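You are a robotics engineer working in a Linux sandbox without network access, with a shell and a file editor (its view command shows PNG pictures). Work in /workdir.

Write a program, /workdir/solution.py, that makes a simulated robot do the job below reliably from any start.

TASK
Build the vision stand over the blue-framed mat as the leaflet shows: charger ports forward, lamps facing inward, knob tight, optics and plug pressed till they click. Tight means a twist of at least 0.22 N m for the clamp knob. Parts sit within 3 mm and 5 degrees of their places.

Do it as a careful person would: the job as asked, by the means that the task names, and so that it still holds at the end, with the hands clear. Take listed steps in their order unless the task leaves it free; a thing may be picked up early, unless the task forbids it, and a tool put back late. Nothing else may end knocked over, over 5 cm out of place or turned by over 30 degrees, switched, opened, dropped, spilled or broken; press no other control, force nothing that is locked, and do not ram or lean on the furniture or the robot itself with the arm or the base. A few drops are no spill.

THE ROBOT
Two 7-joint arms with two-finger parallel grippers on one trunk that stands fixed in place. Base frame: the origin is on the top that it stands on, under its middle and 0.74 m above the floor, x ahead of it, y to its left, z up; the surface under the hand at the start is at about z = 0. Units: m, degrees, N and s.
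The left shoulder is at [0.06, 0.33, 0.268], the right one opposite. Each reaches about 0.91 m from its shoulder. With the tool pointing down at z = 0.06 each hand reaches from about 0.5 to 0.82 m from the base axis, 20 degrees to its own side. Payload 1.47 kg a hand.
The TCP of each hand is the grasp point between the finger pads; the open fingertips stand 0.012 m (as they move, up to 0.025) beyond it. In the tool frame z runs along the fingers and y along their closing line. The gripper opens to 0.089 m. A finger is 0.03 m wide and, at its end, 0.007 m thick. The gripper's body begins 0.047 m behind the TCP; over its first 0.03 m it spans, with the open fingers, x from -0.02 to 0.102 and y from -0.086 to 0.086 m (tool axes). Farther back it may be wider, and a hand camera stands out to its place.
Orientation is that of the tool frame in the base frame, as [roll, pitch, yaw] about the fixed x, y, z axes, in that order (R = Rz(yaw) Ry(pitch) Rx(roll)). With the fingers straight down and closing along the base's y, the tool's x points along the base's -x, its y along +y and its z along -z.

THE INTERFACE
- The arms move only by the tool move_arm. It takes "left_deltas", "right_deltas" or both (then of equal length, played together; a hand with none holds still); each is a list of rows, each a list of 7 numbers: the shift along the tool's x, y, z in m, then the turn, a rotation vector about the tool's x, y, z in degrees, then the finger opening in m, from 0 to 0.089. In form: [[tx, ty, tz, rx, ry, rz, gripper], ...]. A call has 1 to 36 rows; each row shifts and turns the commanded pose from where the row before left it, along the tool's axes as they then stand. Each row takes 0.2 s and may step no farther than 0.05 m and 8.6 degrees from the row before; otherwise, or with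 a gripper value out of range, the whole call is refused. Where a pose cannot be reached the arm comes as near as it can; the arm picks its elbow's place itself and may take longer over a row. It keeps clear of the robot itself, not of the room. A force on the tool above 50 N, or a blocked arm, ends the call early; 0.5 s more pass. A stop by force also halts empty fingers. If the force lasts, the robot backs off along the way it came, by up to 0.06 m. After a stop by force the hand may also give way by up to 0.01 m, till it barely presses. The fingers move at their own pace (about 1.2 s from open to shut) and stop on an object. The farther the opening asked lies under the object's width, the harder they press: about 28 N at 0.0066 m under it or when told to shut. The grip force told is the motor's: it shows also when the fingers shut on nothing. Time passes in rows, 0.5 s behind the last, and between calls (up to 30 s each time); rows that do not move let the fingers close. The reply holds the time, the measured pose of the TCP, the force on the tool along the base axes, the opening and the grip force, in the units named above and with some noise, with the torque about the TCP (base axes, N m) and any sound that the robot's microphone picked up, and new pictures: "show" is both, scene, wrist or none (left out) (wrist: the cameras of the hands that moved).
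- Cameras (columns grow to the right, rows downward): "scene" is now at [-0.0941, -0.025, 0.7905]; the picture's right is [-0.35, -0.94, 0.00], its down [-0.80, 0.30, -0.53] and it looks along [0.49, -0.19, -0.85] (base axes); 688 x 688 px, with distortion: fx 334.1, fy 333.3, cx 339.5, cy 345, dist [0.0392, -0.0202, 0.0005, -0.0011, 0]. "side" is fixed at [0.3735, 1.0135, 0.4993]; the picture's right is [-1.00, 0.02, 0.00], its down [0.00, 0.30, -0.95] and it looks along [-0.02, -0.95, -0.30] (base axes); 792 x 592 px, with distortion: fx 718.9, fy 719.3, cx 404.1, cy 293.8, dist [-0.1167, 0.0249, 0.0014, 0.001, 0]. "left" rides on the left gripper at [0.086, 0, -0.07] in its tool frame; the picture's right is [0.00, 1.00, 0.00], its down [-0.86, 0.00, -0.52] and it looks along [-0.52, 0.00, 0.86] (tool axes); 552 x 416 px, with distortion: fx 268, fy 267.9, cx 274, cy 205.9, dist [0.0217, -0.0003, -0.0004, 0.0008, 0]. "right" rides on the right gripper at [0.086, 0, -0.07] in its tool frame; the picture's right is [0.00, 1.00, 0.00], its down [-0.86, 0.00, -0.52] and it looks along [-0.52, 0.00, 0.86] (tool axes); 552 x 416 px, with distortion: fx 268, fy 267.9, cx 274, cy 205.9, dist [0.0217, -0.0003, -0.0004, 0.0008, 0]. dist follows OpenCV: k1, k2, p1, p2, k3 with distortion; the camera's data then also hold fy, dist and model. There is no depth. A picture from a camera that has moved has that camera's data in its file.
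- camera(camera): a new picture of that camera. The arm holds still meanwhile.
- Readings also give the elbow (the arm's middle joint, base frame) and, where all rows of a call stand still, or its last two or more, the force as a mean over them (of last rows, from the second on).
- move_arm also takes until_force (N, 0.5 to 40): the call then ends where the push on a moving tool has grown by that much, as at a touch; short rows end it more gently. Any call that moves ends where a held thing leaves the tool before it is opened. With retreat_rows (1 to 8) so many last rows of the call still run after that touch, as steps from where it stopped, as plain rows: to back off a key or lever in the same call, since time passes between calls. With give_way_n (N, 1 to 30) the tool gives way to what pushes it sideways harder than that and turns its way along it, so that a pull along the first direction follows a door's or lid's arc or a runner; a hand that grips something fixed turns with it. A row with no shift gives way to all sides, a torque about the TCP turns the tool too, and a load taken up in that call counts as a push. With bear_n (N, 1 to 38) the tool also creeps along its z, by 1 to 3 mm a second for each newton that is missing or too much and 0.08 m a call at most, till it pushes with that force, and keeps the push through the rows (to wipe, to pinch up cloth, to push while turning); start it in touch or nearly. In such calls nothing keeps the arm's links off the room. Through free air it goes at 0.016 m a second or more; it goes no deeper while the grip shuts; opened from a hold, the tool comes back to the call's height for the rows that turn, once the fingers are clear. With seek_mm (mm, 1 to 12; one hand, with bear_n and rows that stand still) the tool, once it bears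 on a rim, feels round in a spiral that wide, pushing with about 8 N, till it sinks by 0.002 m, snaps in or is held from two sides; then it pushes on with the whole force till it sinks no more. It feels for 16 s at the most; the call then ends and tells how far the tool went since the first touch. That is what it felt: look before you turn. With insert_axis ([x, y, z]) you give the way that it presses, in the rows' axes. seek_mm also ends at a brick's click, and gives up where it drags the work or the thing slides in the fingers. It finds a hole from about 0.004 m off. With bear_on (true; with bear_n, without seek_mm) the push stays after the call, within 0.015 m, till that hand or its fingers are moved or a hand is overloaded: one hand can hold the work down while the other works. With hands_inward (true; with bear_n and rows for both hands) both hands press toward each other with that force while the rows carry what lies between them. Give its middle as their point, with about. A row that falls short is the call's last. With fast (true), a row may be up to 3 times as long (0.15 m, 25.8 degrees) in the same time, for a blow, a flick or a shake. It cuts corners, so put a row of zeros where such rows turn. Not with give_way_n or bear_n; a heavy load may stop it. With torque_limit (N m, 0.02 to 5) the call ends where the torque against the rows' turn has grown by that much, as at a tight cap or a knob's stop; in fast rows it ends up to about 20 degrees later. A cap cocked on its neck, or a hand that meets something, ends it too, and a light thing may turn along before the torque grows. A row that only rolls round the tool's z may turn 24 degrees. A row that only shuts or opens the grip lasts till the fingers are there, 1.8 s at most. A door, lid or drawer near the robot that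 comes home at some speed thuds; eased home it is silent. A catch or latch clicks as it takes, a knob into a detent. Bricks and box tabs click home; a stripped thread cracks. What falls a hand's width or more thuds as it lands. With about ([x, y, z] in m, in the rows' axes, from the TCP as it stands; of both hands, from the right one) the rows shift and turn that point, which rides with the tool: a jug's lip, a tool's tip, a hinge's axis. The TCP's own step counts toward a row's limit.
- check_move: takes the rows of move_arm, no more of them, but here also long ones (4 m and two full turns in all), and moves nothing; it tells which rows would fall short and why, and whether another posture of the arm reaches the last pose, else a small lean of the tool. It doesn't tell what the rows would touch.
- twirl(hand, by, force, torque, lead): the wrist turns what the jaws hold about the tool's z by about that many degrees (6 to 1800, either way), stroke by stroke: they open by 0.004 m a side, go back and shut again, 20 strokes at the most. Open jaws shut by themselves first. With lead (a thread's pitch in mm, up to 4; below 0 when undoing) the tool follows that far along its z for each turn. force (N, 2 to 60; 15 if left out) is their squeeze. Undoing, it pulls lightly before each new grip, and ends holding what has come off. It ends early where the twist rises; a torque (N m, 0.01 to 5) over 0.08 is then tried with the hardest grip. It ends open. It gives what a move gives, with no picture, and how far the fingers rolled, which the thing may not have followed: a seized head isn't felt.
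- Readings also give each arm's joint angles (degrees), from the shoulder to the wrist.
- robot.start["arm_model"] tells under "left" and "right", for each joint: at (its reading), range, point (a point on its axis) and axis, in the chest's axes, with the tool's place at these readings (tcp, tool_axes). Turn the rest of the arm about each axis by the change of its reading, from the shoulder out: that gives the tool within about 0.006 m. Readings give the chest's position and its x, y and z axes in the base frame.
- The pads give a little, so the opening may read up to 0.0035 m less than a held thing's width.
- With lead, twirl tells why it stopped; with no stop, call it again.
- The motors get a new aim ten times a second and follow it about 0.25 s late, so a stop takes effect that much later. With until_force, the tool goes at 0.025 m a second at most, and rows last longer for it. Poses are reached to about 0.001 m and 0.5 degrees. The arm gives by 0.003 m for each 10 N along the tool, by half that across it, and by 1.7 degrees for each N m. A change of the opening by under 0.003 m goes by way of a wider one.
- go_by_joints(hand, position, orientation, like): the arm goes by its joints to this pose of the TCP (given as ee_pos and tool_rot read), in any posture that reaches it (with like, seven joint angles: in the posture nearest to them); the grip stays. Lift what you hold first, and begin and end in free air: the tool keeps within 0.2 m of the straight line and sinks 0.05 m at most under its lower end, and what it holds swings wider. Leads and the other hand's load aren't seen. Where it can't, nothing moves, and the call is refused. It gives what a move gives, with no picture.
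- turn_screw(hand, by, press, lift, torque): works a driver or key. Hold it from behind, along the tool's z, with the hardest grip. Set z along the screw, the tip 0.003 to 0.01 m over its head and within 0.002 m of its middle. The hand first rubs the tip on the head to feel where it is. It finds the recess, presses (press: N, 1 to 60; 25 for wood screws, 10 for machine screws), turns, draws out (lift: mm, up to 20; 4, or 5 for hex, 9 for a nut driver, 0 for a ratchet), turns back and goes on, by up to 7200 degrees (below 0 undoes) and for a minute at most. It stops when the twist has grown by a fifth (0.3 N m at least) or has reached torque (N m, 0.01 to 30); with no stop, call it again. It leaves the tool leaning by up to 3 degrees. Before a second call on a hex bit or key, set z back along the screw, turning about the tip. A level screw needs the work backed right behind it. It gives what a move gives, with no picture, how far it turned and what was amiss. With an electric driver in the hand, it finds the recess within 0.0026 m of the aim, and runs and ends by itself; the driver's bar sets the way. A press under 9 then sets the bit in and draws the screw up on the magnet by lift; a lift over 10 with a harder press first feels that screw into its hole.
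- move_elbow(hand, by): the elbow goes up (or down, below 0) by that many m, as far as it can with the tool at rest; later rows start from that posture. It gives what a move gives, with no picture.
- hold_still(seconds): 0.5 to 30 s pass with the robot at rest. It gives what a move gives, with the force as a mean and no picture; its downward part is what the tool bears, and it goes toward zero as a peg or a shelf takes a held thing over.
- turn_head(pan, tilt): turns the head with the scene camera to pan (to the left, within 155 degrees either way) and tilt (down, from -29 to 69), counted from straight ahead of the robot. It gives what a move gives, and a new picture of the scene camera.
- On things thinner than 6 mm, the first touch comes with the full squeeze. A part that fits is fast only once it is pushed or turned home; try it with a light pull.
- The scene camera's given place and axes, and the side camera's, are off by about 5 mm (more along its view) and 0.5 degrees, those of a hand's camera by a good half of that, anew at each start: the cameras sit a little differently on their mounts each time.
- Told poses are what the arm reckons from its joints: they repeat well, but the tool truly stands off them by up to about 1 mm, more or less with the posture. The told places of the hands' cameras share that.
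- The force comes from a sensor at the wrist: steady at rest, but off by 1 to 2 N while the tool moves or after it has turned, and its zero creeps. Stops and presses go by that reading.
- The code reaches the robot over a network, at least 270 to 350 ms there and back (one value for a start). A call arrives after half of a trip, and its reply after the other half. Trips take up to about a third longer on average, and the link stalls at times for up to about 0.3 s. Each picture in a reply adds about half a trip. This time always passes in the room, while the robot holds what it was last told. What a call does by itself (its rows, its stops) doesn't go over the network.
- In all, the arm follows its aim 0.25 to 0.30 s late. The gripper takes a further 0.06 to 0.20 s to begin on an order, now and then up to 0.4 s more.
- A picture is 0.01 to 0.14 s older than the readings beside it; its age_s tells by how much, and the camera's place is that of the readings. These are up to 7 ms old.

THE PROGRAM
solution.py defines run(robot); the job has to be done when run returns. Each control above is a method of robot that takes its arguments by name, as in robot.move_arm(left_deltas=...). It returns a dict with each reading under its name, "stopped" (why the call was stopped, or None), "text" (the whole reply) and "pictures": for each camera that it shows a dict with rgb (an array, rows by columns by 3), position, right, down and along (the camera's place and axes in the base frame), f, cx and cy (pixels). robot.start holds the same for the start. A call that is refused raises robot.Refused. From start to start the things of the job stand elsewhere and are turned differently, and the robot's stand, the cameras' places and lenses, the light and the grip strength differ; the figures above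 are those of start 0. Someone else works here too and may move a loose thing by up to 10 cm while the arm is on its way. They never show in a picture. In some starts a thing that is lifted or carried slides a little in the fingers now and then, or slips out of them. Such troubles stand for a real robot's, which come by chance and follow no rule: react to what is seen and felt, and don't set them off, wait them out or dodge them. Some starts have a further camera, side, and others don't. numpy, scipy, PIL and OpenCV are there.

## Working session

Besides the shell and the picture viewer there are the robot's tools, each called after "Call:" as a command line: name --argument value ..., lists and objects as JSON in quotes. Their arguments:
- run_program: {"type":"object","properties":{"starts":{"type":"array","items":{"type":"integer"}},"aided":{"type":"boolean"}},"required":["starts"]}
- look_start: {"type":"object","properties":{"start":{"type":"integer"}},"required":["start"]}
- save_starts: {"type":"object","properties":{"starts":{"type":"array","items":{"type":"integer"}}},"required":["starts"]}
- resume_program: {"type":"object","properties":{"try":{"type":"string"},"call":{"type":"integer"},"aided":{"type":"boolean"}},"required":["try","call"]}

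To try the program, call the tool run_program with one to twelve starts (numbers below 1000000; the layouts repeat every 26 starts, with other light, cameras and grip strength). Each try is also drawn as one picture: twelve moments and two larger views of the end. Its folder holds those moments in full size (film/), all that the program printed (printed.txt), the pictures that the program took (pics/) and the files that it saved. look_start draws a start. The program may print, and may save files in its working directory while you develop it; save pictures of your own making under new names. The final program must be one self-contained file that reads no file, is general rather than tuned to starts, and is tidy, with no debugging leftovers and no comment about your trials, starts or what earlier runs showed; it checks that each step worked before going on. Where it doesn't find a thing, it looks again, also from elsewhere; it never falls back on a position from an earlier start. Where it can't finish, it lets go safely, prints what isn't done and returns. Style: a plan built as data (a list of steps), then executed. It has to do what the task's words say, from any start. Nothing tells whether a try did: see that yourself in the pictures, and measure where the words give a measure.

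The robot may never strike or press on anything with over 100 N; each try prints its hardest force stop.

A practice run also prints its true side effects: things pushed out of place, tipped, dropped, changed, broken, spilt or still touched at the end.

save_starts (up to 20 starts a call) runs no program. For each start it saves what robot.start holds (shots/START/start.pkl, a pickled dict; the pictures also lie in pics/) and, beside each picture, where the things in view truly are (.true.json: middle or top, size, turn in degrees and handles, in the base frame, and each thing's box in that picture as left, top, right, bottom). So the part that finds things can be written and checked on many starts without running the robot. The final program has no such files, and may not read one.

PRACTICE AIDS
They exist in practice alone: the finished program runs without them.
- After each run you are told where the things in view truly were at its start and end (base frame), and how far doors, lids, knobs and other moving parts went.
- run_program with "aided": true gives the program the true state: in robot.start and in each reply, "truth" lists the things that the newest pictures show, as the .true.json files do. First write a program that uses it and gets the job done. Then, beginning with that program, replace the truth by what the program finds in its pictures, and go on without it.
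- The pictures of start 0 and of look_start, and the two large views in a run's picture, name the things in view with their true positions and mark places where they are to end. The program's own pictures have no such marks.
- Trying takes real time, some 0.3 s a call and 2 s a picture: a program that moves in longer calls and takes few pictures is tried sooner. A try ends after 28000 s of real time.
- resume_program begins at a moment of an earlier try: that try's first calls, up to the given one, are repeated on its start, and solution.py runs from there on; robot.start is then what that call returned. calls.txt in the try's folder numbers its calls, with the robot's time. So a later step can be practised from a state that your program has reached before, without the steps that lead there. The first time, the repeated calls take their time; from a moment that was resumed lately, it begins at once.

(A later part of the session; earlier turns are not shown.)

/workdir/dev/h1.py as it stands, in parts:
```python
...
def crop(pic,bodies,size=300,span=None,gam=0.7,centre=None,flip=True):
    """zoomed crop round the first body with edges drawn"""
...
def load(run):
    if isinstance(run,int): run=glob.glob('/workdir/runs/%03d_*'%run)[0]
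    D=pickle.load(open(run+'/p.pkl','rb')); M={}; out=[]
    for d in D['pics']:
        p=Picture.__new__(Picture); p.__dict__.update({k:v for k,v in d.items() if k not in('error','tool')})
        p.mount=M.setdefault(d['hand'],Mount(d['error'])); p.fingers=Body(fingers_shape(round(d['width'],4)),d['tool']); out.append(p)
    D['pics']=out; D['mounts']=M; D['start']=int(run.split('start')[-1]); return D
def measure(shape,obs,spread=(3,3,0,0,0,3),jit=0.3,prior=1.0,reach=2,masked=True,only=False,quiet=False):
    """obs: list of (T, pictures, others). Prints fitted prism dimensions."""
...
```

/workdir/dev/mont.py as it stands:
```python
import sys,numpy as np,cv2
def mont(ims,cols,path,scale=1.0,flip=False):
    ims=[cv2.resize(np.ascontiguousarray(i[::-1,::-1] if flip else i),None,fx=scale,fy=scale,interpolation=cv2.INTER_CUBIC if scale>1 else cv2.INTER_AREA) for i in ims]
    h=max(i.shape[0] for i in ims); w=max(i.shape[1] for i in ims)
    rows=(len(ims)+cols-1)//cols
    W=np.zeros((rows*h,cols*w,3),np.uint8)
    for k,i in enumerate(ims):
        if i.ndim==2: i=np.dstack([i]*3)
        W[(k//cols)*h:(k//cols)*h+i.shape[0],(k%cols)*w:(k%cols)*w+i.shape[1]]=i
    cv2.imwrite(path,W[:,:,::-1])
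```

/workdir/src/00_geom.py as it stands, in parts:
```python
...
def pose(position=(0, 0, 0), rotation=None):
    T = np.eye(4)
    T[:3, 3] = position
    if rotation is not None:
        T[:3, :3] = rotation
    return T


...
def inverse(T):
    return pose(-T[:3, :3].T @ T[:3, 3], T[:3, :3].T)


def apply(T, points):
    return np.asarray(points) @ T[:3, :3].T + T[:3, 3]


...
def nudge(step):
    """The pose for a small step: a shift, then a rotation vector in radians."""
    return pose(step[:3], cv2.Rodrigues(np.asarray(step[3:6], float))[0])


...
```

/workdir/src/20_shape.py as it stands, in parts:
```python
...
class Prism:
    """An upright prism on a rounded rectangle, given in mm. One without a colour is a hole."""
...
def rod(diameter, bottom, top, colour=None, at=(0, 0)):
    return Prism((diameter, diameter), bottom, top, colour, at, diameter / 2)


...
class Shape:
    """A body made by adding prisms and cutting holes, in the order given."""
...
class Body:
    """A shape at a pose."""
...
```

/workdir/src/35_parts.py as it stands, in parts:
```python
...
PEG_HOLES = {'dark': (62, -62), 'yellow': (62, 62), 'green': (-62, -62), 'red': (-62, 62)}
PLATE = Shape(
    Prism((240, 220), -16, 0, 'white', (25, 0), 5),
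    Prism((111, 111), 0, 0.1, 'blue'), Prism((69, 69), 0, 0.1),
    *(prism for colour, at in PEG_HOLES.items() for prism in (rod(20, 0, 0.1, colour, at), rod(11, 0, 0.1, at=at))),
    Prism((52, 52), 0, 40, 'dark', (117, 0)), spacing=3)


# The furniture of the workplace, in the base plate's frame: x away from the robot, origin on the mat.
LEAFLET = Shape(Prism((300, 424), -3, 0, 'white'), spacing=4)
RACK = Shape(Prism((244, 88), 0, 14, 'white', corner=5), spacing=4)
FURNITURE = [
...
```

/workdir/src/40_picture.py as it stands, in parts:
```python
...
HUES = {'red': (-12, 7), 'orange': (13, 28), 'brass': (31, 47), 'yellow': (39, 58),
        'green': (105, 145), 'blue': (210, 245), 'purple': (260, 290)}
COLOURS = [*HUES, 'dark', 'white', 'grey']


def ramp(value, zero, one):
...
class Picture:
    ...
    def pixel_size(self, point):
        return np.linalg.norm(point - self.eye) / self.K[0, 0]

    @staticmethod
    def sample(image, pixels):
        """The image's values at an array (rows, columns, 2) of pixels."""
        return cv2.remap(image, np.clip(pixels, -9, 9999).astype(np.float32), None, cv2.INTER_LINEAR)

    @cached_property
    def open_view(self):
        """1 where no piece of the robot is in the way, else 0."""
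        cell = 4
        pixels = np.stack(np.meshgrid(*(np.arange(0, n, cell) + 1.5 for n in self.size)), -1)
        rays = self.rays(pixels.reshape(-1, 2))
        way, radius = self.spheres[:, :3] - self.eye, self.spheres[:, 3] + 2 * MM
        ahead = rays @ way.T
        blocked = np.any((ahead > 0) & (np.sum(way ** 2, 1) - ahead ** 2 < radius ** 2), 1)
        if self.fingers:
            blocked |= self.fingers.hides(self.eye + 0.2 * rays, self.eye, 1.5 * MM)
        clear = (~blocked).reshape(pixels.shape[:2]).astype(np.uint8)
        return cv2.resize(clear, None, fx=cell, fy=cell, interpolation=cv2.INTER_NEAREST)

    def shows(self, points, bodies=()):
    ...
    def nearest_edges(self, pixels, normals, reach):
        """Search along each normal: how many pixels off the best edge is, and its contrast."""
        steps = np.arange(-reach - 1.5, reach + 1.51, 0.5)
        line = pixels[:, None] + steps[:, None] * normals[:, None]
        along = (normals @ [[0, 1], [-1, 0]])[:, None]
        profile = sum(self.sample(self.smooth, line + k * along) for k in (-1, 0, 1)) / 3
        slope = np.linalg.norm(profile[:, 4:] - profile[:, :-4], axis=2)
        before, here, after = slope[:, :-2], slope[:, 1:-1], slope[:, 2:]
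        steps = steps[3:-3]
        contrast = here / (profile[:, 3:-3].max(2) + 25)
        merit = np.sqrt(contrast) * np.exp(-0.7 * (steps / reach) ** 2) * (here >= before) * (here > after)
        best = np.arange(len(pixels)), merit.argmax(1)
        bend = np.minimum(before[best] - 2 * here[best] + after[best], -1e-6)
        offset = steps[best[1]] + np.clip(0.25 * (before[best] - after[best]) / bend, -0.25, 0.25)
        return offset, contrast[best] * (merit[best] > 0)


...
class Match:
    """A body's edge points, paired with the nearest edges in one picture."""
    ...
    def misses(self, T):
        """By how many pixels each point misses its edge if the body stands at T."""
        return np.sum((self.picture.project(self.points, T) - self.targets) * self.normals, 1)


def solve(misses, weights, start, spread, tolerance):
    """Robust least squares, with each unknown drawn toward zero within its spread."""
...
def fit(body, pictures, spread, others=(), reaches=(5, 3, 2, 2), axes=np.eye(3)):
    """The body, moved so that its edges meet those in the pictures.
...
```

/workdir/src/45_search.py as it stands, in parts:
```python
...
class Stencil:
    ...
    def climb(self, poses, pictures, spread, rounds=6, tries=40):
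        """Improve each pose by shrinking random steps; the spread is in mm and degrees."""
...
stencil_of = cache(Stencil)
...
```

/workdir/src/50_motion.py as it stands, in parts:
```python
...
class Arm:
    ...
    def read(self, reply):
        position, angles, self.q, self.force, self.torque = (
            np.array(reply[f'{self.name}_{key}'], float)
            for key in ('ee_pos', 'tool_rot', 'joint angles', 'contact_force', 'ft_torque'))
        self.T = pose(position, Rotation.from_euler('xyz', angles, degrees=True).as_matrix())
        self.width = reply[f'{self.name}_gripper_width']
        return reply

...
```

```bash
cd /workdir; python3 - <<'E'
s=open('src/40_picture.py').read()
s=s.replace("""    @cached_property
    def colours(self):""","""    @cached_property
    def light(self):
        \"\"\"The picture in linear light, in which a blurred edge keeps its place.\"\"\"
        return cv2.GaussianBlur((self.rgb / np.float32(255)) ** GAMMA, (0, 0), 0.6)

    @cached_property
    def colours(self):""")
s=s.replace("profile = sum(self.sample(self.smooth,","profile = sum(self.sample(self.light,")
s=s.replace("""        contrast = here / (profile[:, 3:-3].max(2) + 25)
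""","""        shown = profile ** (1 / GAMMA)
        contrast = np.linalg.norm(shown[:, 5:-1] - shown[:, 1:-5], axis=2) / (shown[:, 3:-3].max(2) + 0.1)
""")
s=s.replace("after[best], -1e-6)","after[best], -1e-9)")
s=s.replace("COLOURS = [*HUES, 'dark', 'white', 'grey']\n","COLOURS = [*HUES, 'dark', 'white', 'grey']\nGAMMA = 2.2\n")
open('src/40_picture.py','w').write(s)
s=open('src/35_parts.py').read()
a=s.index('PLATE = Shape('); b=s.index('# The furniture')
s=s[:a]+'''PLATE = Shape(
    Prism((240, 220), -16, -0.2, 'white', (25, 0), 5),
    Prism((112, 112), -0.2, 0, 'blue'), Prism((68, 68), -0.2, 0),
    *(prism for colour, at in PEG_HOLES.items()
      for prism in (rod(21, -0.2, 0, colour, at), rod(11, -0.2, 0, at=at))),
    Prism((16.4, 10.4), -13, 0, at=(0, 93)), Prism((16.4, 10.4), -13, 0, at=(0, -93)),
    Prism((52, 52), -0.2, 40, 'dark', (116, 0)), Prism((32, 32), -0.2, 40, at=(116, 0)),
    rod(6, -0.2, 6, 'any', (18, 0)), rod(6, -0.2, 6, 'any', (-18, 0)), spacing=3)

'''+s[b:]
open('src/35_parts.py','w').write(s)
E
cat > dev/t_m.py <<'E'
exec(open('dev/h1.py').read())
N=pose((0.086,0,-0.0695),Rotation.from_matrix(np.array([[0,1,0],[-0.8557,0,-0.5174],[-0.5174,0,0.8557]]).T).as_matrix())
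obs=[];fo=[]
for run in sorted(glob.glob('runs/010_*')):
    D=load(run); plate=Body(PLATE,D['plate'])
    for h in ('left','right'):
        ps=[p for p in D['pics'] if p.hand==h]; own=[]
        for p in ps:
            T,s=stencil_of(PLATE).climb(plate.T[None],[p],(6,6,0,0,0,1.5))
            own.append(fit(Body(PLATE,T[0]),[p],(9,9,9,2,2,2),reaches=(6,4,2,2)))
        M=[Match(b,p,2) for b,p in zip(own,ps)]; mt=ps[0].mount
        def miss(x):
            mt.error=nudge(x[:6]); T=plate.T@nudge(x[6:12])@np.diag([1+x[12]]*3+[1])
            return np.concatenate([m.misses(T) for m in M])
        for sc in (.1,1e-9):
            x=np.zeros(13)
            for tol in (20,5,1,1): x=solve(miss,np.concatenate([m.weights for m in M]),x,[.005]*3+[.01]*3+[.1]*3+[1e-2,1e-2,.1,sc],tol)
            r=miss(x); T=plate.T@nudge(x[6:12])
            print(run[-7:],h,'mount',x[:3]*1e3,np.degrees(x[3:6]),'plate',T[:3,3]*1e3,np.degrees(x[9:12]),'scale %.4f'%x[12],'res %.3f'%np.median(abs(r)))
        obs+=[(T,[p],[]) for p in ps]
        fo.append([(p.told@inverse(N),[p],[]) for p in ps])
measure(PLATE,obs,(1,1,1,.2,.2,.2))
for f in fo:
  PW,PT,y,z=30,6.5,47.65,12
  S=Shape(*[Prism((PW,PT),z-41,z,'dark',(1e-9,s*y)) for s in (1,-1)])
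  measure(S,f,(0,)*6,0,reach=4,masked=False,only=True,prior=0.5)
ims=[crop(f[3][1][0],[Body(S,f[3][0])],450,0.022,0.5,apply(f[3][0],(0,0.048,0))) for f in fo]
mont(ims,4,'pics/a.png')
E
python3 dev/t_m.py
```

```text
_start3 left mount [-0.2   0.01 -0.68] [-0.11  0.19 -0.1 ] plate [335.24 -55.3   16.59] [ 0.15 -0.01 -0.54] scale -0.0049 res 0.388
_start3 left mount [-0.19  0.02 -1.7 ] [-0.11  0.19 -0.13] plate [335.22 -55.28  16.6 ] [ 0.13 -0.01 -0.51] scale -0.0000 res 0.387
_start3 right mount [-1.26  1.36  0.11] [ 0.   -0.17 -0.08] plate [336.21 -54.42  16.19] [ 0.08  0.03 -0.53] scale -0.0006 res 0.365
_start3 right mount [-1.26  1.37 -0.02] [ 0.01 -0.17 -0.08] plate [336.2  -54.42  16.19] [ 0.08  0.03 -0.53] scale -0.0000 res 0.365
_start8 left mount [ 1.27  3.48 -4.76] [ 0.28 -0.33  0.25] plate [285.78 -55.48  15.99] [-0.05  0.07  0.22] scale -0.0072 res 0.321
_start8 left mount [ 1.32  3.51 -6.26] [ 0.28 -0.34  0.24] plate [285.77 -55.46  15.98] [-0.05  0.07  0.22] scale -0.0000 res 0.321
_start8 right mount [ 0.52  3.3  -1.08] [ 0.17 -0.11  0.33] plate [284.94 -55.45  16.15] [-0.26  0.17 -0.04] scale -0.0103 res 0.379
_start8 right mount [ 0.51  3.35 -3.24] [ 0.18 -0.11  0.3 ] plate [284.89 -55.48  16.12] [-0.24  0.19 -0.02] scale -0.0000 res 0.382
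res 0.343 -> 0.124  bias -0.12
   white sx 240>240.16 sy 220>220.02 x 25>25.07 z0 -16>-15.90 z1 -0.2>-0.83
   blue sx 112>112.47 sy 112>112.50
   None sx 68>68.18 sy 68>68.21
   dark sx 21>21.04 x 62>62.32 y -62>-62.34
   None sx 11>11.28 x 62>62.22 y -62>-62.24
   yellow sx 21>21.11 x 62>62.31 y 62>62.20
   None sx 11>8.91 x 62>62.02 y 62>62.01
   green sx 21>20.99 x -62>-62.26 y -62>-62.31
   None sx 11>11.29 x -62>-62.30 y -62>-62.26
   red sx 21>20.93 x -62>-62.21 y 62>62.25
   None sx 11>11.16 x -62>-62.23 y 62>62.28
   None sx 16.4>16.67 sy 10.4>10.65 y 93>93.17 z0 -13>-13.65
   None sx 16.4>16.39 sy 10.4>10.82 y -93>-93.33 z0 -13>-13.47
   dark sx 52>48.18 sy 52>53.74 x 116>113.59 z0 -0.2>0.06 z1 40>41.33
   None sx 32>32.20 sy 32>30.98 x 116>115.44 z0 -0.2>0.46 z1 40>39.74
   any sx 6>6.13 x 18>18.10 z0 -0.2>-0.18 z1 6>4.37
   any sx 6>6.15 x -18>-18.04 z0 -0.2>-0.09 z1 6>4.32
res 1.841 -> 0.177  bias 0.55
   dark sx 30>31.33 sy 6.5>6.59 y 47.65>48.32 z0 -29>-28.84
   dark sy 6.5>6.68 y -47.65>-48.54 z0 -29>-28.85
res 2.079 -> 0.125  bias 0.12
   dark sy 6.5>7.10 y 47.65>48.37 z0 -29>-28.72
   dark sx 30>29.69 sy 6.5>7.81 y -47.65>-48.72 z0 -29>-28.68
res 1.312 -> 0.166  bias 0.31
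   dark sx 30>30.36 sy 6.5>7.16 y 47.65>48.44 z0 -29>-28.37
   dark sx 30>30.27 sy 6.5>7.29 y -47.65>-48.30 z0 -29>-28.45
res 1.962 -> 0.157  bias 0.26
   dark sx 30>31.44 sy 6.5>6.72 y 47.65>48.64 z0 -29>-29.04
   dark sy 6.5>6.83 y -47.65>-48.40 z0 -29>-29.03
```

View /workdir/pics/a.png

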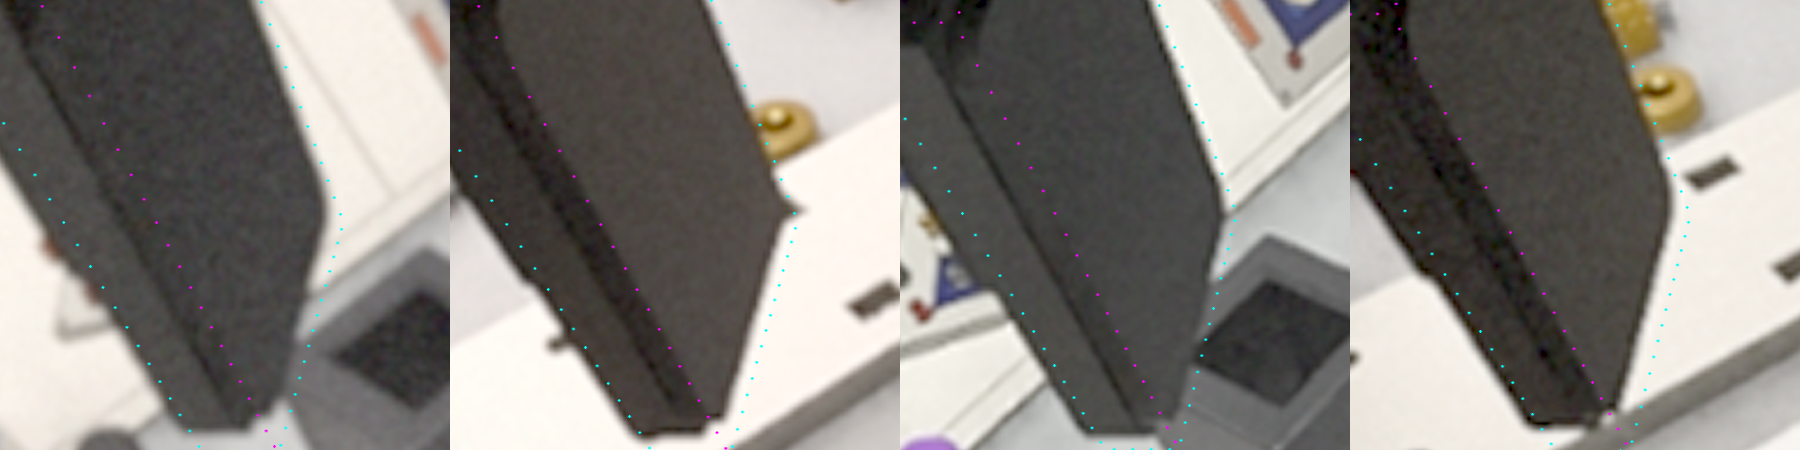

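```bash
cd /workdir && ls && wc -l src/*.py dev/*.py && cat mk.sh && cat src/00_geom.py src/10_kin.py src/20_shape.py
```

```text
__pycache__
dev
lay.py
mk.sh
pics
runs
shots
solution.py
src
start0
   72 src/00_geom.py
  100 src/10_kin.py
  193 src/20_shape.py
   69 src/30_robot.py
   28 src/35_parts.py
  197 src/40_picture.py
  108 src/45_search.py
  224 src/50_motion.py
   43 src/60_bench.py
   30 dev/base0.py
   13 dev/e1.py
   24 dev/e2.py
   29 dev/e3.py
   12 dev/e4.py
    7 dev/e5.py
   31 dev/e6.py
   21 dev/e7.py
   14 dev/e8.py
    1 dev/h0.py
   63 dev/h1.py
   15 dev/kin0.py
   10 dev/mont.py
   23 dev/pic0.py
   33 dev/spy.py
   23 dev/t_cal.py
   17 dev/t_col.py
   14 dev/t_fing.py
   28 dev/t_m.py
   15 dev/t_plate.py
   20 dev/t_sph.py
   26 dev/x0.py
 1503 total
#!/bin/bash
cd /workdir; cat src/*.py "$@" > solution.py; python3 -m py_compile solution.py; date
import itertools
from dataclasses import dataclass, field
from functools import cache, cached_property

import cv2
import numpy as np
from scipy import ndimage
from scipy.spatial import cKDTree
from scipy.spatial.transform import Rotation

MM = 1e-3
EX, EY, EZ = np.eye(3)


# ---------------------------------------------------------------- geometry
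# A pose is a 4 x 4 matrix. Lengths are in metres and angles in degrees.

def pose(position=(0, 0, 0), rotation=None):
    T = np.eye(4)
    T[:3, 3] = position
    if rotation is not None:
        T[:3, :3] = rotation
    return T


def shift(x=0.0, y=0.0, z=0.0):
    return pose((x, y, z))


def turn(axis, angle):
    return pose(rotation=cv2.Rodrigues(np.radians(angle) * np.asarray(axis, float))[0])


def inverse(T):
    return pose(-T[:3, :3].T @ T[:3, 3], T[:3, :3].T)


def apply(T, points):
    return np.asarray(points) @ T[:3, :3].T + T[:3, 3]


def unit(v):
    return v / np.maximum(np.linalg.norm(v, axis=-1, keepdims=True), 1e-12)


def nudge(step):
    """The pose for a small step: a shift, then a rotation vector in radians."""
    return pose(step[:3], cv2.Rodrigues(np.asarray(step[3:6], float))[0])


def step_of(T):
    return np.r_[T[:3, 3], Rotation.from_matrix(T[:3, :3]).as_rotvec()]


def apart(A, B):
    """Distance and angle between two poses."""
    step = step_of(inverse(A) @ B)
    return np.linalg.norm(step[:3]), np.degrees(np.linalg.norm(step[3:]))


def angle_between(a, b):
    return np.degrees(np.arccos(np.clip(unit(a) @ unit(b), -1, 1)))


def heading(v):
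    return np.degrees(np.arctan2(v[1], v[0]))


def wrap(angle):
    return (angle + 180) % 360 - 180


# ---------------------------------------------------------------- kinematics

def spin(axis, radians):
    """Rotation matrices about the y or z axis for an array of angles."""
    c, s = np.cos(radians), np.sin(radians)
    i, j = {'y': (2, 0), 'z': (0, 1)}[axis]
    R = np.zeros(np.shape(radians) + (3, 3))
    R[..., 3 - i - j, 3 - i - j] = 1
    R[..., i, i], R[..., j, j], R[..., j, i], R[..., i, j] = c, c, s, -s
    return R


def transposed(R):
    return np.swapaxes(R, -1, -2)


class Chain:
    """One arm's joints, which turn about z, y, z, y, z, y, z when it stands straight up."""

    def __init__(self, model, chest):
        T, points, axes = np.eye(4), [], []
        for point, axis, at in zip(np.array(model['point']), np.array(model['axis']), model['at']):
            points.append(apply(T, point))
            axes.append(T[:3, :3] @ axis)
            T = T @ pose(point) @ turn(unit(axis), -at) @ pose(-point)
        self.shoulder = points[0] + chest
        self.upper = (points[3] - points[0]) * [1, 0, 1]
        self.fore = (points[5] - points[3]) * [1, 0, 1]
        self.hand = (apply(T, model['tcp']) - points[5]) * [1, 0, 1]
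        self.tool = np.round(T[:3, :3] @ np.array(model['tool_axes']).T)
        self.sign = np.sign(np.sum(axes, axis=1))
        self.low, self.high = np.array(model['range']).T

    def frames(self, q):
        """Origins (n, 7, 3) and axes (n, 7, 3, 3) of the links; the last is the tool."""
        q = np.radians(np.atleast_2d(q) * self.sign)
        R, axes = np.eye(3), []
        for i, name in enumerate('zyzyzyz'):
            R = R @ spin(name, q[:, i])
            axes.append(R)
        axes[6] = R @ self.tool
        shoulder = np.broadcast_to(self.shoulder, (len(q), 3))
        elbow = shoulder + axes[2] @ self.upper
        wrist = elbow + axes[3] @ self.fore
        tcp = wrist + axes[5] @ self.hand
        return np.stack([shoulder] * 3 + [elbow, wrist, wrist, tcp], 1), np.stack(axes, 1)

    def forward(self, q):
        origins, axes = self.frames(q)
        return pose(origins[0, 6], axes[0, 6])

    def postures(self, T, step=5.0, margin=1.0):
        """All joint angles (n, 7) that put the tool at T, sampled along the last joint."""
        q7 = np.radians(np.arange(-175 + step / 2, 175, step))
        R6 = T[:3, :3] @ self.tool.T @ spin('z', -q7)
        reach = T[:3, 3] - R6 @ self.hand - self.shoulder
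        a, b = np.linalg.norm(self.upper), np.linalg.norm(self.fore)
        bend = (np.sum(reach ** 2, 1) - a * a - b * b) / (2 * a * b)
        q4 = (np.arccos(np.clip(bend, -1, 1)) + np.arctan2(*self.upper[::2])
              - np.arctan2(*self.fore[::2]))
        at4 = spin('y', -q4) @ self.upper + self.fore
        at6 = np.einsum('nji,nj->ni', R6, reach)
        sine = -at6[:, 1] / np.where(abs(at4[:, 0]) < 1e-9, 1e-9, at4[:, 0])
        ok = np.flatnonzero((abs(bend) < 0.995) & (abs(sine) < 1))
        q5 = np.r_[np.arcsin(sine[ok]), np.pi - np.arcsin(sine[ok])]
        q4, q7, R6, at4, at6 = (v[np.r_[ok, ok]] for v in (q4, q7, R6, at4, at6))
        q6 = np.arctan2(at4[:, 0] * np.cos(q5), at4[:, 2]) - np.arctan2(at6[:, 0], at6[:, 2])
        R3 = R6 @ spin('y', -q6) @ spin('z', -q5) @ spin('y', -q4)
        q1 = np.arctan2(R3[:, 1, 2], R3[:, 0, 2])
        q2 = np.arccos(np.clip(R3[:, 2, 2], -1, 1))
        q3 = np.arctan2(R3[:, 2, 1], -R3[:, 2, 0])
        q = np.r_[np.c_[q1, q2, q3, q4, q5, q6, q7],
                  np.c_[q1 + np.pi, -q2, q3 + np.pi, q4, q5, q6, q7]]
        q = wrap(np.degrees(q)) * self.sign
        q[:, 3] %= 360
        return q[np.all((q > self.low + margin) & (q < self.high - margin), 1)]

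    def follow(self, q, T):
        """The joints after the tool has gone to T with the least joint motion, or None."""
        q = np.array(q, float)
        for _ in range(40):
            origins, axes = self.frames(q)
            origins, axes = origins[0], axes[0]
            error = np.r_[T[:3, 3] - origins[6], 0.3 * cv2.Rodrigues(T[:3, :3] @ axes[6].T)[0][:, 0]]
            size = np.linalg.norm(error)
            if size < 2e-4:
                return q
            about = axes[np.arange(7), :, [2, 1, 2, 1, 2, 1, 2]] * self.sign[:, None]
            J = np.c_[np.cross(about, origins[6] - origins), 0.3 * about].T
            error *= min(1, 0.03 / size)
            for _ in range(2):
                change = np.degrees(J.T @ np.linalg.solve(J @ J.T + 1e-5 * np.eye(6), error))
                blocked = (q + change < self.low + 0.5) | (q + change > self.high - 0.5)
                if not blocked.any():
                    break
                J[:, blocked] = 0
            q = np.clip(q + change, self.low + 0.5, self.high - 0.5)
        return None


# ---------------------------------------------------------------- shapes

class Prism:
    """An upright prism on a rounded rectangle, given in mm. One without a colour is a hole."""

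    def __init__(self, size, bottom, top, colour=None, at=(0, 0), corner=0.0):
        self.half = np.array(size) * MM / 2
        self.bottom, self.top = bottom * MM, top * MM
        self.colour = colour
        self.at = np.array(at) * MM
        self.corner = corner * MM

    def distance(self, x, y, z):
        """Signed distance from the surface, below zero inside."""
        dx = abs(x - self.at[0]) - (self.half[0] - self.corner)
        dy = abs(y - self.at[1]) - (self.half[1] - self.corner)
        side = self.join(dx, dy) - self.corner
        return self.join(side, np.maximum(self.bottom - z, z - self.top))

    @staticmethod
    def join(a, b):
        return np.sqrt(np.maximum(a, 0) ** 2 + np.maximum(b, 0) ** 2) + np.minimum(np.maximum(a, b), 0)

    def corners(self):
        """For each corner, counterclockwise: the middle of its rounding and the normals beside it."""
        normals = [EX, EY, -EX, -EY, EX]
        return [(np.r_[self.at + (a + b)[:2] * (self.half - self.corner), 0], a, b)
                for a, b in itertools.pairwise(normals)]

    def outline(self, spacing):
        """Points round the section at z = 0, and their normals."""
        points, normals, corners = [], [], self.corners()
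        for (middle, a, b), (following, _, _) in zip(corners, corners[1:] + corners[:1]):
            arc = spaced(0, np.pi / 2, self.corner * np.pi / 2, spacing)[:, None]
            line = spaced(0, 1, np.linalg.norm(following - middle), spacing)[:, None]
            normals += [a * np.cos(arc) + b * np.sin(arc), b + 0 * line]
            points += [middle + 0 * arc, middle + (following - middle) * line]
        normals = np.vstack(normals)
        return np.vstack(points) + self.corner * normals, normals

    def heights(self, spacing):
        return spaced(self.bottom, self.top, self.top - self.bottom, spacing)

    def surface(self, spacing):
        """Points on all faces, and their normals."""
        ring, outward = self.outline(spacing)
        grid = np.array(list(itertools.product(*(spaced(-h, h, 2 * h, spacing) for h in self.half))))
        grid = grid + self.at
        cap = np.c_[grid, 0 * grid[:, 0]][self.distance(*grid.T, (self.bottom + self.top) / 2) < 0]
        faces = [(ring + z * EZ, outward) for z in self.heights(spacing)]
        faces += [(cap + self.top * EZ, EZ + 0 * cap), (cap + self.bottom * EZ, -EZ + 0 * cap)]
        return map(np.vstack, zip(*faces))

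    def creases(self, spacing):
        """Points on the sharp edges, and the normals of the two faces that meet there."""
        ring, outward = self.outline(spacing)
        side = 1 if self.colour else -1
        edges = [(ring + z * EZ, side * outward, cap + 0 * ring)
                 for z, cap in ((self.top, EZ), (self.bottom, -EZ))]
        if not self.corner:
            up = self.heights(spacing)[:, None] * EZ
            edges += [(middle + up, side * a + 0 * up, side * b + 0 * up)
                      for middle, a, b in self.corners()]
        return map(np.vstack, zip(*edges))

    def flanks(self, eye, spacing):
        """Points where lines of sight graze the rounded corners, and their normals."""
        found = [(np.zeros((0, 3)), np.zeros((0, 3)))]
        up = self.heights(spacing)[:, None] * EZ
        for middle, a, b in self.corners():
            way = (eye - middle)[:2]
            if np.hypot(*way) > self.corner:
                for side in (1, -1):
                    angle = np.arctan2(way[1], way[0]) + side * np.arccos(self.corner / np.hypot(*way))
                    normal = np.array([np.cos(angle), np.sin(angle), 0])
                    if normal @ a > 0 and normal @ b >= 0:
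                        found.append((middle + self.corner * normal + up, normal + 0 * up))
        return map(np.vstack, zip(*found))


def rod(diameter, bottom, top, colour=None, at=(0, 0)):
    return Prism((diameter, diameter), bottom, top, colour, at, diameter / 2)


def spaced(first, last, length, spacing):
    """The middles of the equal pieces, no longer than spacing, that a stretch is cut into."""
    count = int(np.ceil(length / spacing - 1e-6))
    return first + (last - first) * (np.arange(count) + 0.5) / max(count, 1)


class Shape:
    """A body made by adding prisms and cutting holes, in the order given."""

    def __init__(self, *prisms, spacing=2.0):
        self.prisms = prisms
        self.spacing = spacing * MM
        solid = [p for p in prisms if p.colour]
        self.low = np.min([np.r_[p.at - p.half, p.bottom] for p in solid], 0)
        self.high = np.max([np.r_[p.at + p.half, p.top] for p in solid], 0)
        self.middle = (self.low + self.high) / 2
        self.radius = np.linalg.norm(self.high - self.low) / 2

    def distance(self, points):
        x, y, z = np.ascontiguousarray(np.moveaxis(points, -1, 0))
        nearest = np.inf
        for prism in self.prisms:
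            d = prism.distance(x, y, z)
            nearest = np.minimum(nearest, d) if prism.colour else np.maximum(nearest, -d)
        return nearest

    @cached_property
    def skin(self):
        """Points on the outside, their normals and their colours."""
        pieces = []
        for prism in self.prisms:
            points, normals = prism.surface(self.spacing)
            normals = normals if prism.colour else -normals
            bare = ((self.distance(points + 2e-5 * normals) > 0)
                    & (self.distance(points - 2e-5 * normals) < 0))
            pieces.append((points[bare], normals[bare], np.full(bare.sum(), prism.colour or 'any')))
        return tuple(map(np.concatenate, zip(*pieces)))

    @cached_property
    def creases(self):
        """Points on the outside edges, the normals of both faces, and the colours."""
        pieces = []
        for prism in self.prisms:
            points, a, b = prism.creases(self.spacing)
            bare = ((self.distance(points + 2e-5 * (a + b)) > 0)
                    | (self.distance(points + 2e-5 * (a - b)) > 0))
            bare &= self.distance(points - 2e-5 * (a + b)) < 0
            pieces.append((points[bare], a[bare], b[bare], np.full(bare.sum(), prism.colour or 'any')))
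        return tuple(map(np.concatenate, zip(*pieces)))

    @cached_property
    def cloud(self):
        """Points all over the outside, for clearance checks."""
        return np.r_[thinned(self.skin[0], 4 * MM), thinned(self.creases[0], 3 * MM)]

    def edges(self, eye):
        """The edges seen from a point: points, tangents, and which of them bound a face."""
        points, a, b, _ = self.creases
        sees_a, sees_b = (np.sum((eye - points) * n, 1) > 0 for n in (a, b))
        seen = sees_a | sees_b
        pieces = [(points[seen], np.cross(a, b)[seen], (sees_a != sees_b)[seen])]
        for prism in self.prisms:
            if prism.colour and prism.corner and prism.top - prism.bottom > MM:
                points, _ = prism.flanks(eye, self.spacing)
                pieces.append((points, EZ + 0 * points, np.ones(len(points), bool)))
        points, tangents, bounding = map(np.concatenate, zip(*pieces))
        seen = ~self.hides(points, eye)
        return points[seen], tangents[seen], bounding[seen]

    def hides(self, points, eye, margin=-0.1 * MM):
        """Which of the points this body, grown by the margin, hides from the eye."""
        way = eye - points + 1e-12
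        ends = (np.array([self.low - margin, self.high + margin])[:, None] - points) / way
        first, last = np.maximum(ends.min(0).max(1), 0), np.minimum(ends.max(0).min(1), 1)
        hidden = last > first
        if hidden.any():
            along = first[hidden, None] + (last - first)[hidden, None] * np.linspace(0.1, 1, 20) ** 1.5
            samples = points[hidden, None] + along[..., None] * way[hidden, None]
            hidden[hidden] = self.distance(samples).min(1) < margin
        return hidden


def thinned(points, cell):
    """One point for each cube of that size."""
    return points[np.unique(np.round(points / cell), axis=0, return_index=True)[1]]


@dataclass(eq=False)
class Body:
    """A shape at a pose."""
    shape: Shape
    T: np.ndarray

    @property
    def middle(self):
        return apply(self.T, self.shape.middle)

    @property
    def cloud(self):
        return apply(self.T, self.shape.cloud)

    def distance(self, points):
        return self.shape.distance(apply(inverse(self.T), points))

    def hides(self, points, eye, margin=-0.1 * MM):
        back = inverse(self.T)
        return self.shape.hides(apply(back, points), apply(back, eye), margin)
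```

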